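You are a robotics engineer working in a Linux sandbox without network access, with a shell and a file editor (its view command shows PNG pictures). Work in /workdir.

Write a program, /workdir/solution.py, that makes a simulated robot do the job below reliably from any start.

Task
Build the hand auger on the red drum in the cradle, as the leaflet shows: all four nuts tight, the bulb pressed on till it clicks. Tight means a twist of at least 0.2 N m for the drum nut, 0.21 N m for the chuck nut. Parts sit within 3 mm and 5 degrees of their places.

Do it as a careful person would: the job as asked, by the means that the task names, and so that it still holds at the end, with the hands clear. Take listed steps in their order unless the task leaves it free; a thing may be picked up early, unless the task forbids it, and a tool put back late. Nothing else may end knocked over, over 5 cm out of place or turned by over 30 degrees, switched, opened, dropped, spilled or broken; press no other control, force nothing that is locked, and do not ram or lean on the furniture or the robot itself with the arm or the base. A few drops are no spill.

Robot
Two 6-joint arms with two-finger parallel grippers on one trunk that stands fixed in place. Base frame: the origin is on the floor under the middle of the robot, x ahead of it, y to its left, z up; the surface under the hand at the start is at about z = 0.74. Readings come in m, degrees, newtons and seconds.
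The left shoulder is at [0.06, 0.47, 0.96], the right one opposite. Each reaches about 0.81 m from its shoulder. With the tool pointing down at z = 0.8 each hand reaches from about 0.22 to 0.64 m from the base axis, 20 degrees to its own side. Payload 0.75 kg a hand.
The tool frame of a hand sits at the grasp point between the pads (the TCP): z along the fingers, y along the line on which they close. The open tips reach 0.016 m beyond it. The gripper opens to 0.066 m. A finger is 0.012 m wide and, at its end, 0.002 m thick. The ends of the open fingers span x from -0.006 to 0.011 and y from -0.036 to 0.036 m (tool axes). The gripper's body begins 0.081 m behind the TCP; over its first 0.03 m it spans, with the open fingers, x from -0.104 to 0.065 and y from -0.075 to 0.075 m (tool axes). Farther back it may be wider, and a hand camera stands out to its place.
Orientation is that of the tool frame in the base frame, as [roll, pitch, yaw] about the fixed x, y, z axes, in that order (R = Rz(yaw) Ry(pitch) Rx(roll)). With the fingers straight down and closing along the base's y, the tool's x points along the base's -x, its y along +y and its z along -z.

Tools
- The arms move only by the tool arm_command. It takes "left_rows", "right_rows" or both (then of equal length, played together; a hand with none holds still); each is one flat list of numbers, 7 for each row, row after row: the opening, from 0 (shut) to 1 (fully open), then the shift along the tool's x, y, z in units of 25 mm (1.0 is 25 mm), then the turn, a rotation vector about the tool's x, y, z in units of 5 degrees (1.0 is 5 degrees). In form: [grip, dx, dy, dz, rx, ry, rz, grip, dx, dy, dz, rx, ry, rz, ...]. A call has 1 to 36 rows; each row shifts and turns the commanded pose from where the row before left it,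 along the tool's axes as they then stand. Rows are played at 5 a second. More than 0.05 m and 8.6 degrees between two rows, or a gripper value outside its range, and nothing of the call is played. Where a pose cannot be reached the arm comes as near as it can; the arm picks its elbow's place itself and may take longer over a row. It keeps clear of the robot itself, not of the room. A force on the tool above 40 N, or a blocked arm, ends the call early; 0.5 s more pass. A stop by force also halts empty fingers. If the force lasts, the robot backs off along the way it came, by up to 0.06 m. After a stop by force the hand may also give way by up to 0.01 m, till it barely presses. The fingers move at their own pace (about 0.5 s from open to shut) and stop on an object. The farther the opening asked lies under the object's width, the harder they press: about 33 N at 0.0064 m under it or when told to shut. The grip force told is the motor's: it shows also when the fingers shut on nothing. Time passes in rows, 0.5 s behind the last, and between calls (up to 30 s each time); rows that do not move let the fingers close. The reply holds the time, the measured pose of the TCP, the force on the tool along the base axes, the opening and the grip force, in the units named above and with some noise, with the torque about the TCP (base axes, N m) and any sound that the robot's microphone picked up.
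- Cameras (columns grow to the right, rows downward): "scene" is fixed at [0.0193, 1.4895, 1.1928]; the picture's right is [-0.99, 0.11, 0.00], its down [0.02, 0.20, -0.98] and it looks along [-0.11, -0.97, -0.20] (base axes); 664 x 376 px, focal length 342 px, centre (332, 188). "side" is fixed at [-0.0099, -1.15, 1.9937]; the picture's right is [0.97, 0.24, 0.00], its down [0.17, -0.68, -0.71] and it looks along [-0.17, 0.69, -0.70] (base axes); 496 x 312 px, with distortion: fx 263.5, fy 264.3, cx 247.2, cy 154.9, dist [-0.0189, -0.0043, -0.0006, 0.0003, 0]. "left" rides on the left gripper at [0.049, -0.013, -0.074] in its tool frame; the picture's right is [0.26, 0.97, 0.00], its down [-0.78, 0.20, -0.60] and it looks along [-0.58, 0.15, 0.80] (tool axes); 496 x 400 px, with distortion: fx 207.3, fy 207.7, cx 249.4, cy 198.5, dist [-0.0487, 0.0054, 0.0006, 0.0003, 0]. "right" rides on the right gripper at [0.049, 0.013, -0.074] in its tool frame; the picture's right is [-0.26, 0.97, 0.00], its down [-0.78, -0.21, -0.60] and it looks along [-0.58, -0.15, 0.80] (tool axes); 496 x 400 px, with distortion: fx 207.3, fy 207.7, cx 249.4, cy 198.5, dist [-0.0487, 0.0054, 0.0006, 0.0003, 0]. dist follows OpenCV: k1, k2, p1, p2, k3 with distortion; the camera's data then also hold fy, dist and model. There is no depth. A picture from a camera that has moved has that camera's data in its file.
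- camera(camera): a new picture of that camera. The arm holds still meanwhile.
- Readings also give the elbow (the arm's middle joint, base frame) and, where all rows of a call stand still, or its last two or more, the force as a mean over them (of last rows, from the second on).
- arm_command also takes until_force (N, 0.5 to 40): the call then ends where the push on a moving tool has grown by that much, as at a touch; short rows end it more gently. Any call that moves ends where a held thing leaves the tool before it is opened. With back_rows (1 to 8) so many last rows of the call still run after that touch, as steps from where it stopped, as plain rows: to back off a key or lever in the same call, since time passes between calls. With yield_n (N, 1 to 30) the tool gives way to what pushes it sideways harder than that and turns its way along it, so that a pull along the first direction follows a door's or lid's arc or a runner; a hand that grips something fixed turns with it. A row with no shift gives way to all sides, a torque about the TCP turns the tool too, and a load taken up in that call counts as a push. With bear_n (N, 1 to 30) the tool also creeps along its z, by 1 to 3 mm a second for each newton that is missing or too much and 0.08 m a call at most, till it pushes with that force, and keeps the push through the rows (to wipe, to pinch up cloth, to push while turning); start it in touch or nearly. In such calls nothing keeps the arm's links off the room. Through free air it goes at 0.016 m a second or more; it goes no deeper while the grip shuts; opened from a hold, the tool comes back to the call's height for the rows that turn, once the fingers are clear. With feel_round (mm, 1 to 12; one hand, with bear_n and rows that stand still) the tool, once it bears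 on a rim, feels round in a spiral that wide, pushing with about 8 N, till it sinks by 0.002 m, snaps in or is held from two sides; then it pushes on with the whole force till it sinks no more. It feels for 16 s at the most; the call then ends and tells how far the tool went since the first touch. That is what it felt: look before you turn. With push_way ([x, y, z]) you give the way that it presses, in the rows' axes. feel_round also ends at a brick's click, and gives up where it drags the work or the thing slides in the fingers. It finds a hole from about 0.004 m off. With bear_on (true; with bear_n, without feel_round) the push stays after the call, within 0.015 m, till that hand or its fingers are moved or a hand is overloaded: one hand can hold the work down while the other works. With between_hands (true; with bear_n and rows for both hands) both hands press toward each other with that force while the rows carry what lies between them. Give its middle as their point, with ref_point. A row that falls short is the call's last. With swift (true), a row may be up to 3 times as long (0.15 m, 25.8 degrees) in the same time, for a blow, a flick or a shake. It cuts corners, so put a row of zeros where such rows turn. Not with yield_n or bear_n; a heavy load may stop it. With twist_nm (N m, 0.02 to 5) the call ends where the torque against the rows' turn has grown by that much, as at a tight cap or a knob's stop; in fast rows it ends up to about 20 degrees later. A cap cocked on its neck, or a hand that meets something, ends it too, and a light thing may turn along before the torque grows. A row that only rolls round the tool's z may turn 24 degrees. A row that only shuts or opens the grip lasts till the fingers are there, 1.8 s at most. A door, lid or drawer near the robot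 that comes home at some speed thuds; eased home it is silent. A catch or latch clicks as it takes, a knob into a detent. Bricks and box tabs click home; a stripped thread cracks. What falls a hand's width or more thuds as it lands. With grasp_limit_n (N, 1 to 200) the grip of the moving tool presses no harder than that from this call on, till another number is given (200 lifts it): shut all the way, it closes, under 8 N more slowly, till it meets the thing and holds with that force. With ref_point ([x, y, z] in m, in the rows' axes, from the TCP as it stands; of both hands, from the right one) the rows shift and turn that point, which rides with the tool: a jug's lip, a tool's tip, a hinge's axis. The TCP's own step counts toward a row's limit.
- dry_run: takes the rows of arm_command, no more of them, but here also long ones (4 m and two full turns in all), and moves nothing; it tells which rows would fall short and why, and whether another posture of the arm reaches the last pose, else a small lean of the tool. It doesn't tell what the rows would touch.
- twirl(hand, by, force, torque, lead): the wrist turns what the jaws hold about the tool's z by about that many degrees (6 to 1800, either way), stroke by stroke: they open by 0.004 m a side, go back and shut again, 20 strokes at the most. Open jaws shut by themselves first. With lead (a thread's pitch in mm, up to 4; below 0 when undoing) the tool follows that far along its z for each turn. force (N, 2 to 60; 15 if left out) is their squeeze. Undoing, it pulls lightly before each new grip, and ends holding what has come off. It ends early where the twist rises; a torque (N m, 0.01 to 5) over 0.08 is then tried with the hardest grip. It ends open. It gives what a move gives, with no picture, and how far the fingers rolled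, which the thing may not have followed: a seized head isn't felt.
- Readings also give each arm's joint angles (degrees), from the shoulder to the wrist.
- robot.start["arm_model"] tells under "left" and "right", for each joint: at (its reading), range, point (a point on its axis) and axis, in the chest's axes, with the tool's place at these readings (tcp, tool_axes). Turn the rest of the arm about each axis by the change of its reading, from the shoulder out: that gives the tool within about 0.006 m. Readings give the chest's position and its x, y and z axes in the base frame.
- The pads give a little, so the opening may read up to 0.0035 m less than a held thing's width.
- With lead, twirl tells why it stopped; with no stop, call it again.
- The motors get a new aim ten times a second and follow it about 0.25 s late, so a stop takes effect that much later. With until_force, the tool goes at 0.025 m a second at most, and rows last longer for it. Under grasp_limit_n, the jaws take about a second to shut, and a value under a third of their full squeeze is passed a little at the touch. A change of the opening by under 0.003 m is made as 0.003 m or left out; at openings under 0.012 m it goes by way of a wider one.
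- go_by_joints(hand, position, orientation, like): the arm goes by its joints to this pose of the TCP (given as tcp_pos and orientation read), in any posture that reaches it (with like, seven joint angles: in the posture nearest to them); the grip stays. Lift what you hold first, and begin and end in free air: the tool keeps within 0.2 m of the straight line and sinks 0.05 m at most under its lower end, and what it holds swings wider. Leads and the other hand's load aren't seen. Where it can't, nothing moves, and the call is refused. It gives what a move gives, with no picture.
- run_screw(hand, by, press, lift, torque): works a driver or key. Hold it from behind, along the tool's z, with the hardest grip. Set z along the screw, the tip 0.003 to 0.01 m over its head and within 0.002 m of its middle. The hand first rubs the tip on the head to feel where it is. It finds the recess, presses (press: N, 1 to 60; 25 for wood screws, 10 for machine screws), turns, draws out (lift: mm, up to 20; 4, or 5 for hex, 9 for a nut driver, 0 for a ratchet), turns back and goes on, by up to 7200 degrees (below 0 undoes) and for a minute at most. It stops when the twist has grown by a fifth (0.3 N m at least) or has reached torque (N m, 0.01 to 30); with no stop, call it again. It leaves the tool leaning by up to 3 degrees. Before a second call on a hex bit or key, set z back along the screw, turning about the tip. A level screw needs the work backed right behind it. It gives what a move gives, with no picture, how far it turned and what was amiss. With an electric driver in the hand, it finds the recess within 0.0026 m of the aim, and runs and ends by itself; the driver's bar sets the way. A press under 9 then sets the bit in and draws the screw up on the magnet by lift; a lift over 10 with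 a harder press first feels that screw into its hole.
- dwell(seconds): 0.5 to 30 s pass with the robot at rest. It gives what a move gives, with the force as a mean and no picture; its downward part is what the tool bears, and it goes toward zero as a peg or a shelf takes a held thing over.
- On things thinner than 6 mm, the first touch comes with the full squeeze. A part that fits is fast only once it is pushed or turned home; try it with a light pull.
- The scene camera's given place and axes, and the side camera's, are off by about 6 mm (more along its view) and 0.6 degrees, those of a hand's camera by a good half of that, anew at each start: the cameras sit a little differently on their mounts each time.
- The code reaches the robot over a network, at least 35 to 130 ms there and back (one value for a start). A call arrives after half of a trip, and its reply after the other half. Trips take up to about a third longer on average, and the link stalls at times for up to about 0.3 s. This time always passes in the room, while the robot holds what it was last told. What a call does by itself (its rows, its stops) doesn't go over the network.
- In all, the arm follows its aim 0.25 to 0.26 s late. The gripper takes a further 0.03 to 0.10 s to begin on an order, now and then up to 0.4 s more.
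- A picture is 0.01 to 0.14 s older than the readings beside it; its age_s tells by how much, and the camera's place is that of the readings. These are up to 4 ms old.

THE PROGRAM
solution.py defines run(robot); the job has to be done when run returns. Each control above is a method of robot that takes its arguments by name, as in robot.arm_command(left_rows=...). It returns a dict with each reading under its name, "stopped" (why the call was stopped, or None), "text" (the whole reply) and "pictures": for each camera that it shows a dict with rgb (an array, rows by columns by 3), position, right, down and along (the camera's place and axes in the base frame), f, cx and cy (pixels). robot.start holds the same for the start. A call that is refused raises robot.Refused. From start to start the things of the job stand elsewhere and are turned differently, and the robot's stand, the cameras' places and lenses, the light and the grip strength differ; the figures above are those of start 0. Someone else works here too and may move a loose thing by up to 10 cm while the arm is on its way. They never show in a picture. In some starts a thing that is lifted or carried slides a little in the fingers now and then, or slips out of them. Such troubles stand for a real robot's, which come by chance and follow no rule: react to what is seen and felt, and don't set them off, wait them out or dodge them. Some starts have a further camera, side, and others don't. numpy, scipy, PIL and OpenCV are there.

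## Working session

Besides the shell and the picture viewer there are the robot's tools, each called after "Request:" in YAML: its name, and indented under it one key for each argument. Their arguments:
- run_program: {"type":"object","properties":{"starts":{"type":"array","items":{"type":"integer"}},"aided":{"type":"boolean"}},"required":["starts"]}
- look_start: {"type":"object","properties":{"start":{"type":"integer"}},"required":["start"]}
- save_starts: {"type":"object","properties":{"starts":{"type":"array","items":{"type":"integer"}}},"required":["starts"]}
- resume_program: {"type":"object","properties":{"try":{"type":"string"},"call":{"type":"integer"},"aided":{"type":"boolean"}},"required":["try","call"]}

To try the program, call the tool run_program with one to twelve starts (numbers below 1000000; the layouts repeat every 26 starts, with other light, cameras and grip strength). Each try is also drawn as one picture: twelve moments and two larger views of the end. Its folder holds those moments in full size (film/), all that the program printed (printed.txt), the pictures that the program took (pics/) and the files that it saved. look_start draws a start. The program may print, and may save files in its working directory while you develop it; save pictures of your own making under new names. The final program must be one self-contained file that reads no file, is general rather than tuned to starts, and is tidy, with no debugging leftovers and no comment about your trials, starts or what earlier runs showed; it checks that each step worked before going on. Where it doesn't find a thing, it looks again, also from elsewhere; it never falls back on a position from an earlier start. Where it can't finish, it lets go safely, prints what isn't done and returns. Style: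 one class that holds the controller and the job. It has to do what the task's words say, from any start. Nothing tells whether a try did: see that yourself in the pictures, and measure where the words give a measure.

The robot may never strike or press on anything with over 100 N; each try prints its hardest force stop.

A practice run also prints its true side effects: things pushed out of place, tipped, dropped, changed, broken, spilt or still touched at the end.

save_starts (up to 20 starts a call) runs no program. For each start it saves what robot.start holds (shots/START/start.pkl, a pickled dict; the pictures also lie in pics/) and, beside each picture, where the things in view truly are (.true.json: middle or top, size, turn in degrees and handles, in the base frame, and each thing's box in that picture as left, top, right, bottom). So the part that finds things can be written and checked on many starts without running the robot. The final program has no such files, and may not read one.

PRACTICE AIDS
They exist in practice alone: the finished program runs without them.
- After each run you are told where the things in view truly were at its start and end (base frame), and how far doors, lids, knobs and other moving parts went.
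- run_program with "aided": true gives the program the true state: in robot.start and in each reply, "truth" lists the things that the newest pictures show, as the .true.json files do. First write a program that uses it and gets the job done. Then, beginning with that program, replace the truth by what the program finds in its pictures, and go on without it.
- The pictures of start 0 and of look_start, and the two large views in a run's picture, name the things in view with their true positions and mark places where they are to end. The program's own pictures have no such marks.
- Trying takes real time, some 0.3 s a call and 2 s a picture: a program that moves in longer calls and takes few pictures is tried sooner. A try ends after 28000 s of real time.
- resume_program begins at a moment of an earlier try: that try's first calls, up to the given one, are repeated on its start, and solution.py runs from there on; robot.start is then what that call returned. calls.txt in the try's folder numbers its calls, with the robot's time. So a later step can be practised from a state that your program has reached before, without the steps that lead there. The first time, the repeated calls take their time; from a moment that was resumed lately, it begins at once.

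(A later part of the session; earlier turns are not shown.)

```bash
cd /workdir; cat dev/shapes.py; sed -n 1,243p dev/scan.py | grep -n "^def " ; cat tmp/rp.py
```

```text
# ---------------------------------------------------------------- the parts (mm, from the middle of each one's foot)

RIM, STUD_CIRCLE, HOVER, MARGIN = 0.803, 82.0, 0.04, 0.012
NUT_SEAT, STUD_TOP, COLLAR, SHOULDER, NECK_TOP, CABLE_TOP = 0.0043, 0.0193, 0.0547, 0.1105, 0.1259, 0.177
LUGS, HANDLE, CABLE_SLACK = (0, 120, 240), -111, {'cover': 0.6 * MM, 'collet': 0.25 * MM}
TILTS, AZIMUTHS = np.arange(-45, 141, 5), np.arange(0, 360, 5)
ATTITUDES = np.array([[attitude(azimuth, tilt) for azimuth in AZIMUTHS] for tilt in TILTS])
USUAL = np.tile(((TILTS >= 10) & (TILTS <= 70))[:, None], (2, 1, 1))


def lug(azimuth, low, high):
    outline = [(65.6, 11.7), (65.6, -11.7)] + [polar(9.7, angle)[:2] + [STUD_CIRCLE, 0] for angle in (-90, -45, 0, 45, 90)]
    return hull([turn('z', azimuth) @ [x, y, z] for x, y in outline for z in (low, high)])


def hold(height, width, pad=PAD, aside=0, out=0):
    """A way to grip a part: across a width, with a point of the pads at a height on its axis, aside from that or out along x.

    It lists the tool's poses in the part's frame, by tilt and azimuth.
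    """
    points = np.array([polar(aside, azimuth + 90, height) + [out, 0, 0] for azimuth in AZIMUTHS]) * MM
    return Bag(tools=pose(points - ATTITUDES @ pad, ATTITUDES), width=width * MM, pad=pad, aside=aside)


def misses(points, posts):
    radial = np.hypot(points[:, :1] - posts[:, 0], points[:, 1:2] - posts[:, 1]) - posts[:, 2]
    return np.maximum(radial, np.maximum(points[:, 2:] - posts[:, 4], posts[:, 3] - points[:, 2:])).min() > 0.003


def kind(name, shape, posts, holds=(), tilt=35, period=0, weight=0.0, least=0.45):
    """A kind of part.

    Posts are upright cylinders (x, y, radius, foot, top) that hold it, for keeping clear. It is built in with the first of its
    holds, best with the hand at that tilt; the others get it out of tight places. It looks the same after a turn by its period.
    A close look must rate it at least so well.
    """
    posts = np.array(posts, float) * MM
    for way in holds:
        body = np.vstack([hand_points(1, way.width + MARGIN), BODY_POINTS[-1][-60:]])
        way.weight = weight
        way.clear = np.array([[bool(way.aside) or misses(carry(tool, body), posts) for tool in row[:None if period == 360 else 1]]
                              for row in way.tools])
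    return Bag(name=name, shape=shape, posts=posts, holds=holds, width=holds and holds[0].width, tilt=tilt, period=period,
               weight=weight, least=least, bulk=posts[0, 2] + 0.02 * (period == 360))


def around(radius, low, high):
    return [(*polar(STUD_CIRCLE, azimuth)[:2], radius, low, high) for azimuth in LUGS]


DRUM = kind('drum',
            [lathe([(0, -18.5), (66.9, -18.5), (66.9, 0), (64.7, 0), (64.7, -16.5), (0, -16.5)])]
            + [lug(azimuth, -5.5, 0) for azimuth in LUGS]
            + [lathe([(0, 0), (2.65, 0), (2.65, 18.6), (1.95, 19.3), (0, 19.3)], polar(STUD_CIRCLE, azimuth)) for azimuth in LUGS],
            [(0, 0, 67, -19, 0), (0, 0, 57, -63, -19)] + around(11, -6, 0) + around(3, 0, 19.5)
            + [(x, y, 22, -63, -19) for x in (-37, 37) for y in (-37, 37)]
            + [(x, y, 19, -63, -54) for x in (-26, 0, 26) for y in (-62, 62)], period=120)
COIL = kind('coil',
            [lathe([(38.6, 0), (59.4, 0), (61.2, 1.7), (61.2, 28.6), (59.4, 30.3), (38.6, 30.3)]),
             lathe([(0, 58), (2.6, 58), (2.6, 196), (0, 196)])],
            [(0, 0, 64, 0, 31), (0, 0, 40, 30, 42), (0, 0, 20, 30, 54), (0, 0, 3.2, 0, 196)],
            [hold(175, 5.2)], tilt=25, weight=5.2, least=0.38)
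CABLE = COIL.shape[1:]
COVER = kind('cover',
             [lathe([(0, 0), (67, 0), (67, 15.3), (18.5, 50.3), (18.5, 54.7), (12.1, 54.7), (12.1, 110.5), (9.6, 110.5),
                     (9.6, 125.9), (4, 125.9), (4, 90), (0, 90)])]
             + [lug(azimuth, 0, 4.3) for azimuth in LUGS]
             + [lathe([(0, 4.3), (3.4, 4.3), (3.4, 4.31), (0, 4.31)], polar(STUD_CIRCLE, azimuth)) for azimuth in LUGS],
             [(0, 0, radius, 0, 15.3 + 0.72 * (68.5 - radius)) for radius in (67, 64, 61, 57, 53, 48, 43, 37, 31, 24)]
             + [(0, 0, 18.5, 0, 55), (0, 0, 12.1, 0, 111), (0, 0, 9.6, 0, 126)] + around(10, 0, 4.5),
             [hold(97, 24.2)], tilt=45, period=120, weight=1.0)
RING = kind('ring', [lathe([(12.7, 0), (21, 0), (21, 8.3), (12.7, 8.3)])], [(0, 0, 21, 0, 8.5)],
            [hold(6.5, 42, NIP), hold(7, 8.3, NIP, 16.8), hold(7, 8.3, NIP, -16.8)], tilt=45)
GRIP = kind('grip',
            [lathe([(12.9, 0), (19.1, 0), (19.1, 45), (12.9, 45)]),
             hull([(x, side * y, z) for x, low, high in ((16.5, 11.6, 42.4), (114.5, 0, 25.7)) for side in (1, -1)
                   for y, z in ((11.3, low + 1.5), (11.3, high - 1.5), (9.8, low), (9.8, high))])],
            [(0, 0, 19.3, 0, 45.5)] + [(x, 0, 13, 13 - 0.13 * x, 46 - 0.16 * x) for x in range(26, 110, 10)],
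            [hold(28, 38.2), hold(25, 22.6, out=55), hold(18, 22.6, out=95)], tilt=42, period=360, weight=0.8)
RAKE_FACES = [pose([-0.1145, 0, 0])] + [pose([-0.0113, 0, 0], turn('z', side)) @ pose([-0.1, 0, 0]) for side in (90, -90)]
COLLET = kind('collet', [lathe([(3.2, 0), (7.9, 0), (7.9, 9.3), (6.4, 14), (3.2, 14)])], [(0, 0, 8, 0, 14)],
              [hold(7, 15.8, NIP)], tilt=40)
NUT = kind('nut', [lathe([(3.2, 0), (6.4, 0), (6.4, 5.7), (11.6, 5.7), (12.45, 6.5), (12.45, 14.1), (11.6, 15), (3.2, 15)])],
           [(0, 0, 12.5, 5.7, 15), (0, 0, 6.5, 0, 6)], [hold(13, 24.9, NIP)])
CHUCK = kind('chuck', [lathe([(3.8, 0), (15.1, 0), (16, 0.9), (16, 28.8), (8.9, 35.9), (3.8, 35.9)])],
             [(0, 0, 16, 0, 31), (0, 0, 12, 0, 36)], [hold(19, 32), hold(25, 32, NIP)], tilt=40, least=0.3)
BULB = kind('bulb', [lathe([(0, 0), (6.7, 0), (6.7, 12.7), (5.3, 12.7), (9, 22), (11.5, 30), (10.4, 38), (5.4, 45.1), (0, 45.1)])],
            [(0, 0, 12, 20, 47), (0, 0, 7, 0, 20)], [hold(30, 23), hold(32, 23, NIP)], tilt=40, least=0.33)


def upright(place):
    return place[2, 2] > 0.95


def post_points(posts):
    return np.array([[x, y, 0] + polar(radius, angle, z) for x, y, radius, foot, top in posts for angle in range(0, 360, 20)
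                     for z in np.linspace(foot, top, 2 + int((top - foot) / 0.02))])


def posts_of(kind, place):
    """The posts that hold a part at a place."""
    if upright(place):
        middles = carry(place, kind.posts[:, :3] * [1, 1, 0])
        return np.c_[middles[:, :2], kind.posts[:, 2], kind.posts[:, 3:] + place[2, 3]]
    points = carry(place, post_points(kind.posts))
    middle = points[:, :2].mean(0)
    return np.array([[*middle, np.linalg.norm(points[:, :2] - middle, axis=1).max(), TABLE, points[:, 2].max()]])


def step(kind, seat, low, entry, level=0.0):
    """A part's seat in the drum's frame, and the level at which it meets the first tight place.

    It is let go between its seat and low above that, and comes in with its foot at entry.
    """
    return Bag(kind=kind, seat=seat, low=low, high=entry - seat[2, 3], level=level)


STEPS = [step(COIL, pose(-UP * 0.019), 0, 0.036), step(COVER, pose(), 0, 0.195),
         *[step(NUT, pose(polar(STUD_CIRCLE * MM, azimuth, NUT_SEAT)), 0.007, 0.04) for azimuth in LUGS],
         step(RING, pose(UP * COLLAR), 0.035, 0.192, NECK_TOP),
         step(GRIP, pose(UP * (COLLAR + 0.0083), turn('z', HANDLE)), 0.02, 0.192, NECK_TOP),
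         step(COLLET, pose(UP * NECK_TOP), 0, 0.192, CABLE_TOP), step(CHUCK, pose(UP * SHOULDER), 0.008, 0.192, CABLE_TOP - 0.03),
         step(BULB, pose(UP * (CABLE_TOP - 0.0085)), 0, 0.196)]
14:def label(view):
41:def votes(views, height):
52:def silhouette(view, kind, place):
71:def grown(shown, pixels):
76:def likeness(view, kind, place):
90:def blank(view, kind, place):
100:def rests(kind, toppled, stride=30):
113:def within(shape, points):
127:def candidates(views, kind, toppled, allowed):
150:def refine(kind, place, views, reach):
175:def best_views(kind, place, views):
182:def weigh(kind, place, views):
216:def table_top(counts):
229:def clutter_of(views, allowed, boards):
import sys; sys.path[:0]=['/workdir/tmp','/workdir/dev']
exec(open('/workdir/dev/full.py').read()+open('/workdir/dev/harness.py').read())
from dbg import overlay, sheet
from tt import *
def load_views(run):
    V=[]; f=open(f'/workdir/runs/{run}/views.pkl','rb')
    while True:
        try: V.append(pickle.load(f))
        except EOFError: break
    return V
def ready(w):
    v=Bag(**vars(w)); v.rgb=w.rgb.astype(np.float32); v.screens=list(zip(FINGERS,finger_places(w.mount,w.opening))); v.mount=inverse(w.tool)@w.pose; return v
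class Rb:
    Refused=Exception
def replay(run,state,C=None):
    r=Rb(); r.start=pickle.load(open(f'/workdir/shots/{int(run.split("start")[1])%26}/start.pkl','rb'))
    j=(C or Dev).resume(r,f'/workdir/runs/{run}/state_{state}.pkl'); j.V={v.n:v for v in load_views(run)}; j.queue=[]
    def look(arm):
        w=j.V[j.queue.pop(0)]; assert w.arm==arm.name; v=Bag(**vars(w)); v.rgb=w.rgb.astype(np.float32); v.arm=arm; arm.q=v.q; arm.opening=v.opening
        v.pose=j.eye(arm); v.mount=inverse(j.tool(arm))@v.pose; v.screens=list(zip(FINGERS,finger_places(arm.mount,arm.opening))); j.robot.truth=w.truth; return v
    j.look=look; return j
def arm_of(j,n): return next(a for a in j.arms if a.name==j.V[n].arm)
LAST={}
_fit=fit
def fit(layout,*a,**k):
    r=_fit(layout,*a,**k); r.items=layout(r.x); return r
def show(items,scale=480,label=None,margin=15):
    out=[]
    for v in {id(i[0]):i[0] for i in items}.values():
        out.append(overlay(v,[contour(*i) for i in items if i[0] is v],scale,margin,label=label))
    return out
def believed(w,scale=1.0):
    v=ready(w); it=[]
    for n,p in w.things:
        if not (w.held and n==w.held[0] and n!='nut'): it.append((KINDS[n].shape,inverse(v.pose)@p))
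    if w.held: it.append((KINDS[w.held[0]].shape,inverse(v.mount)@w.held[1]))
    return overlay(v,[contour(v,s,p,v.screens+[o for o in it if o[1] is not p]) for s,p in it],scale,label=f'{w.n} {w.tag}')
def gauged(i):
    run=rundir(i).split('/')[-1]; d=pickle.load(open(rundir(i)+'/state_gauged.pkl','rb'))[1]; V=load_views(run)
    j=Job.__new__(Job)
    for v in V:
        a=next(a for a in d['arms'] if a.name==v.arm); v.rgb=v.rgb.astype(np.float32); v.arm=a; v.pose=j.eye(a,v.q); v.mount=inverse(j.tool(a,v.q))@v.pose
        v.screens=list(zip(FINGERS,finger_places(a.mount,v.opening)))
    return V,d
PAL=np.array([(0,0,0),(150,200,150),(60,110,160),(0,0,255),(0,230,255),(90,40,40),(255,255,255)],np.uint8)
def lab_img(v): return cv2.rotate(PAL[v.labels],cv2.ROTATE_180)
```

```bash
cd /workdir; sed -n 1,243p dev/scan.py; cat tmp/f.sh; sh tmp/f.sh 055_start135 06 07 230 | head -40
```

```text
# ---------------------------------------------------------------- what lies on the table

HIDDEN, BARE, WOOD, RED, BRASS, DARK, LIGHT = range(7)
COLOURS = {name: np.array(weights, np.float32) for names, weights in [
    (('drum', 'cover'), (0, 0, 0, 1, 0, 0, 0)), (('coil', 'grip', 'nut'), (0, 0, 0, 0, 0, 1, 0.45)),
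    (('collet',), (0, 0, 0.6, 0.3, 1, 0.25, 0)), (('ring', 'chuck'), (0, 0, 0, 0, 0, 0.2, 1)),
    (('bulb',), (0, 0, 0, 0, 0, 0.6, 1))] for name in names}
BOARD, BOSS = 0.749, 0.0056
SPOTS = np.stack(np.meshgrid(GRID[0], GRID[1], [np.float32(0)], indexing='ij'), -1)[:, :, 0]


def label(view):
    """Sorts the pixels by their colour against the table's, which is the commonest greenish one on the table's plane."""
    logs = np.log(cv2.GaussianBlur(view.rgb, (0, 0), 0.8) + 6)
    tones = np.dstack([logs.mean(2), logs[..., 0] - logs[..., 1], logs[..., 2] - logs[..., 1]])
    rows, columns = np.mgrid[2:len(logs):4, 2:logs.shape[1]:4]
    rays = rays_of(view, np.c_[columns.ravel(), rows.ravel()])
    hidden = (np.isfinite(depth_of(view.screens, rays)) | (rays[:, 1] > 0.5)).reshape(rows.shape)
    hidden = cv2.dilate(hidden.astype(np.uint8), np.ones((5, 5)))
    rays = rays @ view.pose[:3, :3].T
    feet = view.pose[:3, 3] + rays * (TABLE - view.pose[2, 3]) / np.minimum(rays[:, 2:], -1e-6)
    some = tones[rows, columns][(hidden == 0) & (abs(feet[:, :2] - [0.47, 0]) < [0.22, 0.36]).all(1).reshape(rows.shape)]
    some = some[(abs(some[:, 1:] + 0.08) < 0.17).all(1)]
    table = np.array([5, -0.08, -0.08])
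    if len(some) > 20:
        table = np.median(some[np.argsort(some[:, 1:].sum(1) - 0.05 * some[:, 0])[:len(some) // 3]], 0)
    for radius in (0.03, 0.03, 0.03):
        near = some[np.linalg.norm(some[:, 1:] - table[1:], axis=1) < radius]
        table = np.median(near, 0) if len(near) > 20 else table
    light, red, blue = np.moveaxis(tones - table, 2, 0)
    rough = np.hypot(cv2.Sobel(light, -1, 1, 0), cv2.Sobel(light, -1, 0, 1)) / 8
    tint = np.hypot(*(cv2.GaussianBlur(cast, (0, 0), 1) for cast in (red, blue)))
    view.labels = np.select(
        [cv2.resize(hidden, logs.shape[1::-1], interpolation=cv2.INTER_NEAREST) > 0, red > 0.55, blue < -0.22 - 0.5 * red,
         (red > 0.17) & (blue < -0.09), light < -0.72, (red + blue > 0.05) & (red - blue < 0.12) | (tint < 0.1) & (rough > 0.08)],
        [HIDDEN, RED, BRASS, WOOD, DARK, LIGHT], BARE).astype(np.uint8)


def votes(views, height):
    """How many of the views see each spot of a level with each label."""
    counts = np.zeros(SPOTS.shape[:2] + (7,), np.float32)
    for view in views:
        points = carry(inverse(view.pose).astype(np.float32), SPOTS + np.float32([0, 0, height]))
        pixels = np.where(points[..., 2:] > 0.4 * np.linalg.norm(points, axis=2, keepdims=True), project(view, points), -9)
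        counts += np.eye(7, dtype=np.float32)[cv2.remap(view.labels, pixels.astype(np.float32), None, cv2.INTER_NEAREST)]
    counts[..., HIDDEN] = 0
    return counts


def silhouette(view, kind, place):
    """The window of a picture that holds a part, and the part's pixels in it; None if it is out of view."""
    seen = inverse(view.pose) @ place
    points = carry(seen, post_points(kind.posts))
    corners = project(view, points[points[:, 2] > 0.4 * np.linalg.norm(points, axis=1)])
    if len(corners):
        low, high = np.maximum(corners.min(0) - 8, 0).astype(int), np.minimum(corners.max(0) + 8, view.labels.shape[::-1]).astype(int)
        stride = 1 + (high - low).max() // 70
        if (high - low).min() > 8:
            window = slice(low[1], high[1], stride), slice(low[0], high[0], stride)
            rows, columns = np.mgrid[window]
            rays = rays_of(view, np.c_[columns.ravel(), rows.ravel()])
            depth = depth_of([(kind.shape, seen)], rays)
            heights = carry(inverse(seen), rays * np.minimum(depth, 9)[:, None])[:, 2]
            return Bag(window=window, inside=np.isfinite(depth).reshape(rows.shape).astype(np.uint8), stride=stride,
                       brass=(np.isfinite(depth) & (heights < BOSS) & (kind is NUT)).reshape(rows.shape))
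    return None


def grown(shown, pixels):
    size = 2 * int(np.ceil(pixels / shown.stride)) + 1
    return cv2.dilate(shown.inside, cv2.getStructuringElement(cv2.MORPH_ELLIPSE, (size, size))) > 0


def likeness(view, kind, place):
    """How much more a part's outline has its colours than a band around it, and the share of it that is in sight."""
    shown = silhouette(view, kind, place)
    if shown is None:
        return 0.0, 0.0
    labels = view.labels[shown.window]
    matches = np.where(shown.brass, COLOURS['collet'][labels], COLOURS[kind.name][labels])
    inside, band = matches[(shown.inside > 0) & (labels != HIDDEN)], matches[grown(shown, 5) & ~grown(shown, 2) & (labels != HIDDEN)]
    if len(inside) < 12 or len(band) < 6:
        return 0.0, 0.0
    edge = np.r_[shown.inside[[0, -1]].ravel(), shown.inside[:, [0, -1]].ravel()].mean()
    return inside.mean() - band.mean(), len(inside) / shown.inside.sum() * max(1 - 4 * edge, 0)


def blank(view, kind, place):
    """Hides the pixels that a part accounts for."""
    shown = silhouette(view, kind, place)
    if shown:
        box = tuple(slice(part.start, part.stop) for part in shown.window)
        labels = view.labels[box]
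        covered = cv2.resize(grown(shown, 2.5).astype(np.uint8), labels.shape[::-1], interpolation=cv2.INTER_NEAREST) > 0
        labels[covered & ((COLOURS[kind.name][labels] > 0.4) | (labels == LIGHT) | (labels == BRASS) & (kind is NUT))] = HIDDEN


def rests(kind, toppled, stride=30):
    """The poses in which a part stands, or else may lie, on a level at the origin."""
    if not toppled:
        return [pose(rotation=turn('z', yaw)) for yaw in np.arange(0, kind.period or 1, 10)]
    top = kind.posts[:, 4].max()
    if kind is GRIP:
        ways = [turn('z', yaw) @ turn('x', roll) for yaw in range(0, 360, 10) for roll in (90, -90, 180)]
    else:
        tilts = {'bulb': (76,), 'nut': (47, 75, 90)}.get(kind.name, (90,))
        ways = [turn('z', yaw) @ turn('y', tilt) for yaw in range(0, 360, stride) for tilt in tilts] + [turn('x', 180)]
    return [pose(-(way @ UP * top / 2) * [1, 1, 0] - UP * (post_points(kind.posts) @ way[2]).min(), way) for way in ways]


def within(shape, points):
    """Which points lie in a shape."""
    inside = np.zeros(len(points), bool)
    for solid in shape:
        if solid.outline is None:
            inside |= (points @ solid.planes[:, :3].T + solid.planes[:, 3] < 0).all(1)
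            continue
        radii, heights = np.linalg.norm((points - solid.at)[:, :2], axis=1), points[:, 2] - solid.at[2]
        crossed = [((z0 > heights) != (z1 > heights)) & (radii < r0 + (heights - z0) * (r1 - r0) / (z1 - z0))
                   for (r0, z0), (r1, z1) in zip(solid.outline, np.roll(solid.outline, -1, 0)) if z0 != z1]
        inside |= np.sum(crossed, 0) % 2 > 0
    return inside


def candidates(views, kind, toppled, allowed):
    """The places where a part's cross-sections best fit the spots that have its colours, the best first."""
    levels, scores, foot = {}, [], RIM if kind is DRUM else TABLE
    poses, points = rests(kind, toppled), post_points(kind.posts)
    reach = int(np.linalg.norm(points[:, :2], axis=1).max() / GRID_STEP) + (12 if toppled else 5)
    cells = np.mgrid[-reach:reach + 1, -reach:reach + 1, :1][..., 0].reshape(3, -1).T * GRID_STEP
    for rest in poses:
        top = min(carry(rest, points)[:, 2].max(), 0.046)
        scores.append(0)
        for height in (-0.0175, -0.003) if kind is DRUM else (0.003, 0.003 * (top // 0.006), 0.003 * (top // 0.0035)):
            if height not in levels:
                counts = votes(views, foot + height)
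                levels[height] = (counts @ np.sqrt(COLOURS[kind.name]) / (counts.sum(2) + 0.3)) ** 2
            inside = within(kind.shape, carry(inverse(rest), cells + UP * height)).reshape(2 * reach + 1, -1)
            if inside.any():
                band = (distance_transform_edt(~inside) < 3.2) & ~inside
                scores[-1] += cv2.filter2D(levels[height], -1, inside / inside.sum() - band / band.sum()) * allowed
    best, way = np.max(scores, 0), np.argmax(scores, 0)
    peaks = np.argwhere((best == cv2.dilate(best, np.ones((7, 7)))) & (best > max(0.3 * best.max(), 0.06)))
    peaks = sorted(map(tuple, peaks), key=lambda peak: -best[peak])
    return [pose(SPOTS[peak] + UP * foot) @ poses[way[peak]] for peak in peaks]


def refine(kind, place, views, reach):
    """Fits a resting thing's place, which may be off by some reach, to the edges in some views."""
    anchor, spread = UP * kind.posts[0, 3:].mean(), np.array([4, 4, 3]) * MM
    normal, offset = np.diag(1 / spread ** 2), np.zeros(3)
    for view in views:
        seen = inverse(view.pose) @ place
        edges, middle = contour(view, kind.shape, seen, view.screens), carry(seen, anchor)
        if len(edges.local) > 10:
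            scale = view.focal[0] / np.linalg.norm(middle)
            ray = view.pose[:3, :3] @ rays_of(view, project(view, middle) + best_shift(view, edges, max(4, int(reach * scale)))[0])
            across = (np.eye(3) - np.outer(ray, ray)) * scale ** 2
            normal += across
            offset += across @ (view.pose[:3, 3] - carry(place, anchor))

    def moved(x):
        return nudged(place @ pose(anchor), x) @ pose(-anchor)

    lean = 0.3 if upright(place) else 3
    found = fit(lambda x: [(view, kind.shape, inverse(view.pose) @ moved(x), view.screens) for view in views],
                [*spread, lean, lean, 0.001 if abs(place[2, 2]) > 0.95 and not kind.period else 4 + 2 * lean],
                (4, 3, 2, 1.5, 1.5), np.r_[np.linalg.solve(normal, offset), 0, 0, 0])
    found.place = moved(found.x)
    return found


def best_views(kind, place, views):
    """Up to four of some views that show a part at a place, the fullest and nearest first."""
    shares = np.array([likeness(view, kind, place)[1] for view in views])
    near = [np.linalg.norm(view.pose[:3, 3] - place[:3, 3]) for view in views]
    return [views[k] for k in np.argsort(near - shares)[:4] if shares[k] > 0.5 * shares.max()]


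def weigh(kind, place, views):
    """Fits a guess at a part's place to the views that show it best, and rates the outcome by colours and edges."""
    views, large = best_views(kind, place, views), kind.bulk > 0.03
    if not views:
        return Bag(rating=0.0, place=place)

    def promise(guess):
        total = 0.0
        for view in views[:2]:
            seen = inverse(view.pose) @ guess
            shift, score = best_shift(view, contour(view, kind.shape, seen, view.screens, 4 if large else 2), 20 if large else 8)
            total += score + (0 if large else likeness(view, kind, view.pose @ aimed(view, seen, shift))[0])
        return total

    def rated(guess):
        found = refine(kind, guess, views, 0.03 if large else 0.007)
        colours, shares = np.array([likeness(view, kind, found.place) for view in views]).T
        found.colour = colours @ shares / (shares.sum() + 0.02)
        found.rating = (found.colour + found.score) / 2 - 0.05 * (not upright(guess)) - 0.1 * (guess[2, 2] < -0.5)
        return found

    centre = kind.posts[:, :3].mean(0) * [1, 1, 0] + UP * kind.posts[:, 4].max() / 2
    if kind.period:
        middle = carry(place, centre)
        return rated(max((pose(middle, turn('z', yaw)) @ pose(-middle) @ place
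                          for yaw in (range(-60, 60, 6) if kind is COVER else range(-18, 19, 6))), key=promise))
    found = rated(place)
    if abs(place[2, 2]) > 0.95 or found.colour < 0.15:
        return found
    ground = pose([*carry(found.place, centre)[:2], carry(place, post_points(kind.posts))[:, 2].min()])
    guesses = sorted((ground @ rest for rest in rests(kind, True, 20)[:-1]), key=promise)[-4:]
    return max(found, *map(rated, guesses), key=lambda option: option.rating)


def table_top(counts):
    """The spots within the table's outline, and those on a board."""
    seen = counts.sum(2) + 0.3
    bare = cv2.morphologyEx((counts[..., BARE] / seen > 0.6).astype(np.uint8), cv2.MORPH_OPEN, np.ones((5, 5)))
    count, pieces, stats, _ = cv2.connectedComponentsWithStats(bare)
    near = np.bincount(pieces[(abs(SPOTS[..., :2] - [0.47, 0]) < [0.2, 0.3]).all(2)], minlength=count)
    bare &= near[pieces] > 0
    wood = (counts[..., WOOD] / seen > 0.6).astype(np.uint8)
    boards = cv2.findContours(cv2.morphologyEx(wood, cv2.MORPH_OPEN, np.ones((7, 7))), cv2.RETR_EXTERNAL, cv2.CHAIN_APPROX_SIMPLE)[0]
    table = cv2.fillConvexPoly(np.zeros_like(bare), cv2.convexHull(cv2.findNonZero(bare)), 1) if bare.any() else bare
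    return table > 0, (cv2.fillPoly(np.zeros_like(bare), [cv2.convexHull(board) for board in boards], 1) > 0) & (table > 0)


def clutter_of(views, allowed, boards):
    """A grid of distances from the boards and from whatever else the views cannot see past; that is taken to taper upward."""
    solid, tops = allowed.copy(), np.zeros(allowed.shape, np.float32)
    for height in TABLE + np.arange(0.008, 0.1, 0.008):
        counts = votes(views, height)
        solid &= counts[..., RED:].sum(2) > 5 * counts[..., BARE:RED].sum(2) + 1
        tops[solid] = height + 0.006 if height < TABLE + 0.09 else 1.05
    solid = cv2.morphologyEx((tops > 0).astype(np.uint8), cv2.MORPH_OPEN, np.ones((2, 2))) > 0
    tops = np.maximum(np.minimum(tops, TABLE + 0.035 + 1.3 * GRID_STEP * distance_transform_edt(solid)) * solid, BOARD * boards)
    space = bare_space()
    for top in np.r_[BOARD, TABLE + np.arange(0.014, 0.06, 0.008), TABLE + np.arange(0.07, 0.3, 0.025)]:
        if (tops >= top - 0.004).any():
            aside = (distance_transform_edt(tops < top - 0.004) - 0.5) * GRID_STEP
            np.minimum(space, np.maximum(aside[..., None], GRID[2] - top).astype(np.float32), out=space)
    return space
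#!/bin/sh
# f.sh RUN FROM TO
sed -n "/===== $2/,/MARK ${3:-$2}/p" /workdir/runs/$1/out.txt | sed -E 's/^\[([0-9]+) ([0-9]+)s [0-9]+ [0-9]+\]/\1 \2s/; s/ +/ /g; s/\[ /[/g; s/cable \[[^]]*\] //; s/np.float64//g' | grep -v "^ *File\|^ *~\|^ *\^" | cut -c1-${4:-200}
259 702s ===== 06start_nut nut
264 716s find nut moved [-4. -0. -0.] 0.76 e[-7. -2. -1.]
264 716s plan nut [279. -143. 739.] left cost 0.58 hold 0 tilt 30 az -70 direct
267 729s confirm True [2.7 0.3 4.4] [0.88] e[-4. -1. 3.]
269 730s confirm True [0. -0.4 -0.5] [0.88 0.81] e[-4. -2. 3.]
273 735s grasp 0.8 0.85 open 0.0234 31.8 lean [0.5 -0.1] e[-4. -2. 3.]
276 750s grasp 0.5 0.78 open 0.0234 32.0 lean [-0.2 0.7] e[0. -3. 1.]
276 750s bring az -111 q [-20. 19. 108. -43. 59. 109.] turned -40
278 752s grasp 0.3 0.77 open 0.0234 31.5 lean [0.1 0.3] e[0. -2. 2.]
279 752s inspect [-0.4 -0.3 0.6] [0.1 0. -2.2] part [-0. -0. 0.] [-0. 0. 0.] [0.72 0. 0.77]
284 759s lower [0.2 0. 1.1] -> [-0.5 0.7 -2.7] foot z 10.8 F [-1.8, 0.9, 9.2]
289 768s inspect [-1.2 1.7 1.5] [-0.1 0.3 -1.6] [0.79 0.45 0.72] seat 11.0 ([0.386, 0.222, 0.82], 107.0, 0)
289 768s plan roll left [69.48 -48. -1. ]
291 774s inspect [2.6 -0.6 0. ] [-0.3 0.1 -1.1] [0.94 0. 0.99] seat 8.7 ([0.386, 0.222, 0.82], 107.0, 0)
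336 968s MARK 06
336 968s ===== 07start_nut nut
340 979s find nut moved [-2. 2. 5.] 0.74 e[-2. -1. 2.]
340 979s plan nut [310. 95. 742.] left cost 0.3 hold 0 tilt 35 az 80 direct
342 990s confirm True [0.1 1.2 0.4] [0.93] e[-1. 0. 2.]
344 992s confirm True [0.1 -0.1 0. ] [0.93 0.8 ] e[-1. 0. 2.]
348 997s grasp 0.3 0.7 open 0.0237 32.2 lean [0.1 0.1] e[-1. -1. 2.]
350 1001s grasp 0.1 0.79 open 0.0237 32.1 lean [0.4 -0.1] e[-1. -0. 1.]
350 1001s bring az 64 q [-59. 53. 49. 23. 102. -127.] turned -15
352 1002s grasp 0.3 0.79 open 0.0237 31.8 lean [0.1 0.4] e[-1. -1. 2.]
353 1002s inspect [0.2 -1.6 1.3] [0.1 0. -0.9] part [0. 0. -0.] [0. 0.1 -0. ] [0.7 0.69 0.77]
361 1013s lower [-0.1 -0.5 0.4] -> [-1.1 -0.3 -2.9] foot z 11.4 F [-7.5, 15.2, 6.5]
366 1023s inspect [-1.5 0.2 1.6] [0.1 -0.2 0.9] [0.62 0.44 0.9 ] seat 10.0 ([0.383, 0.078, 0.82], -145.0, 0)
366 1023s plan roll left [-140.52 -48. 1. ]
368 1029s inspect [-1.1 -1.6 0.6] [0.2 0.1 -0.2] [0.63 0. 0.83] seat 11.2 ([0.383, 0.078, 0.82], -145.0, 0)
392 1186s MARK 07
```

```bash
cd /workdir; cat tmp/lg.py; python3 tmp/lg.py 055_start135 289 338 | cut -c1-200; cat tmp/nuts.py | head -50; grep -n "def flank_at" -A22 dev/*.py | grep -v "^dev/full\|^dev/lib"
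```

```text
import pickle, sys
L=pickle.load(open(f'/workdir/runs/{sys.argv[1]}/log.pkl','rb'))
for e in L:
    if int(sys.argv[2])<=e['n']<=int(sys.argv[3]):
        r=e['r']; kw=e['kw']
        if e['name']=='camera': print(e['n'],'camera',kw['camera']); continue
        a='right' if 'right_rows' in kw else 'left'
        print(e['n'],a[0],len(kw[a+'_rows'])//7,*[r.get(a+k) for k in ('_tcp_pos','_orientation','_force','_ft_torque','_opening','_joint angles')],(r['stopped'] or '')[:20])
289 camera left
290 l 23 [0.4057, 0.247, 0.8504] [-148.7, -49.4, 158.5] [-10.1, 4.7, 2.7] [-0.05, 0.28, -0.05] 0.0 [19.0, 50.6, 0.0, 67.8, 31.3, 109.0, 9.2] 
291 camera left
292 l 4 [0.4084, 0.2457, 0.8287] [-148.6, -49.9, 158.4] [-15.2, 5.4, 3.7] [-0.07, 0.22, -0.11] 0.0 [19.1, 53.9, 0.0, 66.1, 31.2, 108.0, 8.7] 
293 l 2 [0.4064, 0.244, 0.8281] [-148.7, -50.1, 158.4] [6.7, -1.9, 1.0] [0.07, 0.19, -0.2] 0.0 [19.3, 53.9, 0.0, 66.3, 31.2, 108.0, 8.8] 
294 l 36 [0.403, 0.2376, 0.8324] [-148.4, -49.9, 158.6] [-9.9, 3.0, -1.3] [-0.08, -0.06, 0.07] 0.0 [20.0, 53.0, 0.0, 67.3, 32.1, 107.3, 9.4] 
295 l 4 [0.3943, 0.2475, 0.8277] [-149.0, -50.1, 159.2] [17.2, -6.1, -6.5] [-0.03, 0.24, -0.05] 0.0 [19.3, 51.4, 0.0, 71.6, 31.0, 105.4, 7.9] 
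296 l 36 [0.4045, 0.2423, 0.8316] [-148.7, -49.7, 158.8] [-5.0, 0.9, -2.2] [-0.06, -0.17, 0.18] 0.0 [19.5, 52.9, 0.0, 67.4, 31.6, 107.3, 9.0] 
297 l 3 [0.3937, 0.2473, 0.8269] [-148.9, -50.2, 159.0] [16.2, -5.4, -5.9] [-0.07, 0.28, -0.07] 0.0 [19.4, 51.5, 0.0, 71.6, 31.1, 105.4, 7.8] 
298 l 36 [0.4034, 0.2425, 0.8306] [-148.9, -49.7, 158.7] [-3.2, 0.0, -3.6] [-0.03, 0.11, -0.01] 0.0 [19.6, 52.9, 0.0, 67.7, 31.3, 107.2, 8.8] 
299 l 3 [0.3944, 0.2471, 0.8266] [-149.1, -49.8, 158.9] [16.0, -5.7, -5.6] [-0.06, 0.28, -0.04] 0.0 [19.5, 51.4, 0.0, 71.5, 30.9, 105.1, 7.6] 
300 l 36 [0.4043, 0.2419, 0.8328] [-148.7, -49.5, 158.8] [-8.2, 2.5, -1.8] [-0.05, -0.24, 0.22] 0.0 [19.5, 52.6, 0.0, 67.8, 31.6, 107.1, 8.9] 
301 l 3 [0.3932, 0.2477, 0.8267] [-149.0, -50.0, 159.0] [16.9, -5.8, -5.9] [-0.04, 0.25, 0.0] 0.0 [19.4, 51.3, 0.0, 72.0, 31.0, 105.1, 7.6] 
302 l 36 [0.406, 0.2413, 0.8341] [-149.0, -49.1, 159.0] [-9.6, 2.2, -1.4] [-0.05, -0.24, 0.2] 0.0 [19.6, 52.5, 0.0, 67.4, 31.5, 107.1, 9.0] 
303 l 3 [0.3938, 0.2475, 0.8288] [-149.1, -49.5, 159.1] [17.3, -5.3, -5.7] [-0.06, 0.27, -0.03] 0.0 [19.4, 50.9, 0.0, 72.1, 30.9, 104.9, 7.5] 
304 l 36 [0.4006, 0.245, 0.8305] [-149.3, -49.5, 159.3] [-4.3, 0.4, -3.4] [-0.08, -0.25, 0.19] 0.0 [19.4, 51.9, 0.0, 69.5, 31.1, 106.1, 8.5] 
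305 l 3 [0.3945, 0.2487, 0.8278] [-149.1, -49.6, 159.4] [16.4, -6.1, -6.2] [-0.03, 0.28, -0.06] 0.0 [19.2, 51.0, 0.0, 72.1, 30.9, 104.8, 7.5] 
306 l 36 [0.4023, 0.2446, 0.8333] [-148.6, -49.3, 158.5] [-5.2, 0.5, -1.6] [-0.11, -0.25, 0.23] 0.0 [19.4, 52.0, 0.0, 68.8, 31.2, 106.7, 8.2] 
307 l 3 [0.3959, 0.2486, 0.8289] [-149.1, -49.9, 158.9] [16.9, -4.8, -7.1] [-0.03, 0.31, -0.05] 0.0 [19.2, 51.4, 0.0, 71.1, 30.7, 105.7, 7.7] 
308 l 36 [0.4031, 0.2433, 0.8341] [-148.8, -49.6, 158.9] [-6.2, 0.8, -2.4] [-0.08, -0.29, 0.2] 0.0 [19.4, 52.1, 0.0, 68.4, 31.5, 107.0, 8.8] 
309 l 3 [0.3968, 0.2487, 0.8295] [-148.9, -50.0, 158.9] [17.6, -5.9, -6.9] [-0.04, 0.25, -0.04] 0.0 [19.1, 51.5, 0.0, 70.8, 30.9, 106.0, 7.9] 
310 l 36 [0.4038, 0.2469, 0.8332] [-149.0, -49.4, 159.1] [-0.9, -0.4, -2.7] [-0.01, -0.14, 0.16] 0.0 [19.1, 52.0, 0.0, 68.6, 31.1, 106.8, 8.4] 
311 l 3 [0.3973, 0.2501, 0.8291] [-149.1, -49.9, 159.1] [17.3, -5.2, -5.9] [-0.03, 0.24, -0.04] 0.0 [19.0, 51.5, 0.0, 70.9, 30.7, 105.9, 7.7] 
312 l 36 [0.4034, 0.2455, 0.8332] [-148.7, -49.5, 158.7] [-4.6, 1.0, -3.0] [-0.07, -0.28, 0.16] 0.0 [19.2, 52.2, 0.0, 68.4, 31.2, 107.0, 8.4] 
313 l 3 [0.3969, 0.2495, 0.83] [-148.9, -49.6, 158.8] [16.5, -6.1, -6.0] [-0.05, 0.32, -0.1] 0.0 [19.1, 51.2, 0.0, 71.2, 30.8, 105.6, 7.5] 
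314 l 36 [0.4047, 0.2455, 0.8343] [-148.9, -49.4, 159.1] [1.7, -1.0, -2.2] [-0.08, 0.05, 0.01] 0.0 [19.1, 52.1, 0.0, 68.2, 31.3, 107.1, 8.7] 
315 l 3 [0.3983, 0.2496, 0.829] [-149.2, -50.0, 159.3] [17.9, -5.0, -6.6] [-0.06, 0.27, -0.03] 0.0 [19.0, 51.7, 0.0, 70.5, 30.8, 106.1, 8.0] 
316 l 36 [0.4054, 0.247, 0.8341] [-148.9, -49.4, 159.2] [-3.5, -0.3, -1.9] [-0.06, -0.22, 0.16] 0.0 [18.9, 52.1, 0.0, 68.2, 31.2, 107.1, 8.6] 
317 l 3 [0.3985, 0.2507, 0.8301] [-149.2, -50.0, 159.3] [16.4, -6.0, -5.4] [-0.03, 0.29, -0.07] 0.0 [18.9, 51.5, 0.0, 70.7, 30.7, 106.0, 7.9] 
318 l 36 [0.4035, 0.2471, 0.8328] [-148.6, -49.5, 158.8] [-1.5, 0.4, -3.1] [-0.05, -0.31, 0.18] 0.0 [19.0, 52.2, 0.0, 68.6, 31.2, 107.0, 8.3] 
319 l 3 [0.3971, 0.251, 0.8299] [-148.8, -49.6, 158.9] [17.4, -4.9, -6.3] [-0.08, 0.27, -0.06] 0.0 [18.9, 51.2, 0.0, 71.3, 30.8, 105.6, 7.4] 
320 l 36 [0.4053, 0.2459, 0.8329] [-148.8, -49.3, 158.8] [6.6, -2.5, -3.4] [-0.03, -0.15, 0.17] 0.0 [19.1, 52.4, 0.0, 68.0, 31.1, 107.0, 8.4] 
321 l 3 [0.3973, 0.2497, 0.8294] [-149.1, -49.9, 159.1] [16.1, -4.8, -5.5] [-0.05, 0.29, -0.07] 0.0 [19.0, 51.4, 0.0, 71.0, 30.7, 105.8, 7.7] 
322 l 36 [0.4054, 0.2458, 0.8336] [-149.2, -49.3, 159.2] [0.3, -0.5, -2.5] [-0.07, -0.12, 0.12] 0.0 [19.2, 52.3, 0.0, 68.0, 31.0, 107.1, 8.7] 
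323 l 3 [0.3984, 0.2504, 0.8299] [-149.1, -49.9, 159.2] [17.9, -5.0, -6.0] [-0.06, 0.26, -0.06] 0.0 [18.9, 51.5, 0.0, 70.7, 30.7, 106.0, 7.8] 
324 l 36 [0.4037, 0.2465, 0.833] [-149.2, -49.6, 159.1] [-3.8, 0.3, -3.5] [-0.08, -0.27, 0.21] 0.0 [19.2, 52.2, 0.0, 68.4, 30.9, 107.1, 8.6] 
325 l 3 [0.3982, 0.2498, 0.8301] [-149.3, -49.7, 159.3] [16.9, -5.8, -5.5] [-0.07, 0.3, -0.06] 0.0 [19.0, 51.4, 0.0, 70.8, 30.6, 105.8, 7.9] 
326 l 36 [0.4046, 0.2463, 0.8326] [-149.0, -49.5, 159.0] [-1.8, -0.7, -3.1] [-0.09, -0.24, 0.18] 0.0 [19.1, 52.4, 0.0, 68.1, 31.1, 107.2, 8.6] 
327 l 3 [0.3984, 0.2502, 0.8298] [-148.8, -50.2, 158.7] [16.8, -6.2, -6.5] [-0.01, 0.31, -0.06] 0.0 [19.0, 51.8, 0.0, 70.3, 30.7, 106.5, 7.8] 
328 l 36 [0.4039, 0.2469, 0.8335] [-149.1, -49.6, 158.9] [-2.8, 0.6, -2.9] [-0.04, 0.01, 0.03] 0.0 [19.1, 52.2, 0.0, 68.3, 30.9, 107.2, 8.6] 
329 l 3 [0.3974, 0.2511, 0.8299] [-149.0, -49.9, 158.9] [16.1, -5.2, -5.0] [-0.02, 0.31, -0.05] 0.0 [18.9, 51.4, 0.0, 70.9, 30.6, 106.0, 7.6] 
330 l 36 [0.4045, 0.2467, 0.8333] [-148.9, -49.5, 158.9] [-8.0, 2.3, -2.4] [-0.07, -0.24, 0.19] 0.0 [19.1, 52.3, 0.0, 68.2, 31.1, 107.2, 8.5] 
331 l 3 [0.3982, 0.2498, 0.83] [-149.0, -49.6, 158.9] [16.9, -5.7, -6.2] [-0.04, 0.31, -0.05] 0.0 [19.0, 51.4, 0.0, 70.8, 30.7, 105.8, 7.5] 
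332 l 36 [0.4035, 0.2466, 0.8334] [-149.1, -49.8, 159.1] [-9.0, 3.0, -1.3] [-0.02, -0.34, 0.2] 0.0 [19.1, 52.2, 0.0, 68.4, 31.1, 107.2, 8.7] 
333 l 3 [0.3983, 0.2502, 0.8296] [-149.1, -49.8, 159.1] [16.0, -5.1, -6.4] [-0.03, 0.31, -0.08] 0.0 [19.0, 51.5, 0.0, 70.7, 30.7, 105.9, 7.7] 
334 l 36 [0.4059, 0.2462, 0.834] [-149.0, -49.3, 159.1] [1.5, -1.8, -3.0] [-0.05, -0.1, 0.14] 0.0 [19.0, 52.3, 0.0, 67.8, 31.1, 107.2, 8.7] 
335 l 3 [0.3984, 0.2511, 0.8305] [-149.1, -49.9, 159.3] [16.6, -6.3, -6.0] [0.0, 0.29, -0.09] 0.0 [18.8, 51.4, 0.0, 70.8, 30.7, 106.0, 7.8] 
336 l 4 [0.3869, 0.2578, 0.8538] [-149.3, -49.7, 159.5] [15.2, -5.9, -5.4] [-0.07, -0.14, 0.11] 0.0 [18.5, 46.3, 0.0, 75.9, 30.5, 105.9, 7.6] 
337 l 28 [0.3089, 0.1943, 0.855] [-175.4, 27.4, 101.6] [2.7, -1.0, 4.8] [0.04, 0.26, -0.24] 0.0659 [36.6, 7.8, 0.0, 128.6, 42.2, 32.9, -76.8] 
338 camera left
import pickle, numpy as np, sys, re
for run in sys.argv[1:]:
    L=pickle.load(open(f'/workdir/runs/{run}/log.pkl','rb')); out=open(f'/workdir/runs/{run}/out.txt').read()
    seq={0:[],1:[],2:[],3:[]}; c0=None; G=max(max(e['r'].get('left_grip_force',0),e['r'].get('right_grip_force',0)) for e in L)
    for e in L:
        T=e['r'].get('truth')
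        if e['name']!='camera' or not T: continue
        for t in T:
            if t['name']=='auger drum' and c0 is None: c0=np.array(t['centre'][:2])-[.012,0]
        for t in T:
            if t['name']=='drum nut' and .805<t['centre'][2]<.823 and c0 is not None:
                d=np.array(t['centre'][:2])-c0; seq[int(round(np.degrees(np.arctan2(d[1],d[0]))/120))%3].append((e['tag'][:2],round(t['centre'][2]*1000),t['yaw']))
    for k in range(3):
        m=re.search(r'===== %02dfasten(.*?)(MARK|Stopped)'%(8+k), out, re.S)
        if not m or not seq[k]: continue
        s=m.group(1); P=re.findall(r'plan pinch (\S+)(.*)', s)[:2]; w=int(float(P[1][0])+1.5<float(P[0][0]))
        W=re.findall(r'wrench \[([^\]]*)\] idle \[[^\]]*\] (\S+)', s); tw=[np.array(a.split(),float) for a,b in W]
        if not tw: continue
        rolled=[y for t,z,y in seq[k] if t<'%02d'%(8+k)][-1]; d=lambda y:round((y-seq[k][0][2]+180)%360-180)
        print(run[:3],run[9:],k,'G%.0f'%G,'push' if w else 'deep',re.sub(r' +',' ',P[w][1]),'z',seq[k][-1][1],'D',d(rolled),d(seq[k][-1][2]),'n',len(W),'med %.2f max %.2f'%(np.median(np.concatenate(tw[1:] or tw)),max(map(max,tw))),'open',' '.join('%.1f'%(1000*float(b)) for a,b in W))
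--
dev/hand.py:95:def flank_at(place, facing, lean, side):
dev/hand.py-96-    """The tool's pose that has a finger's outer flank upright at a place, seen from an azimuth, and leant along it."""
dev/hand.py-97-    normal, along = unit(np.array([0, side, 0.441])), unit(np.array([0, -0.441 * side, 1]))
dev/hand.py-98-    inward, down = -polar(1, facing), turn('z', facing) @ turn('x', -lean) @ -UP
dev/hand.py-99-    rotation = np.c_[inward, down, np.cross(inward, down)] @ np.c_[normal, along, np.cross(normal, along)].T
dev/hand.py-100-    return pose(place - rotation @ (FLANK * [1, side, 1]), rotation)
--
```

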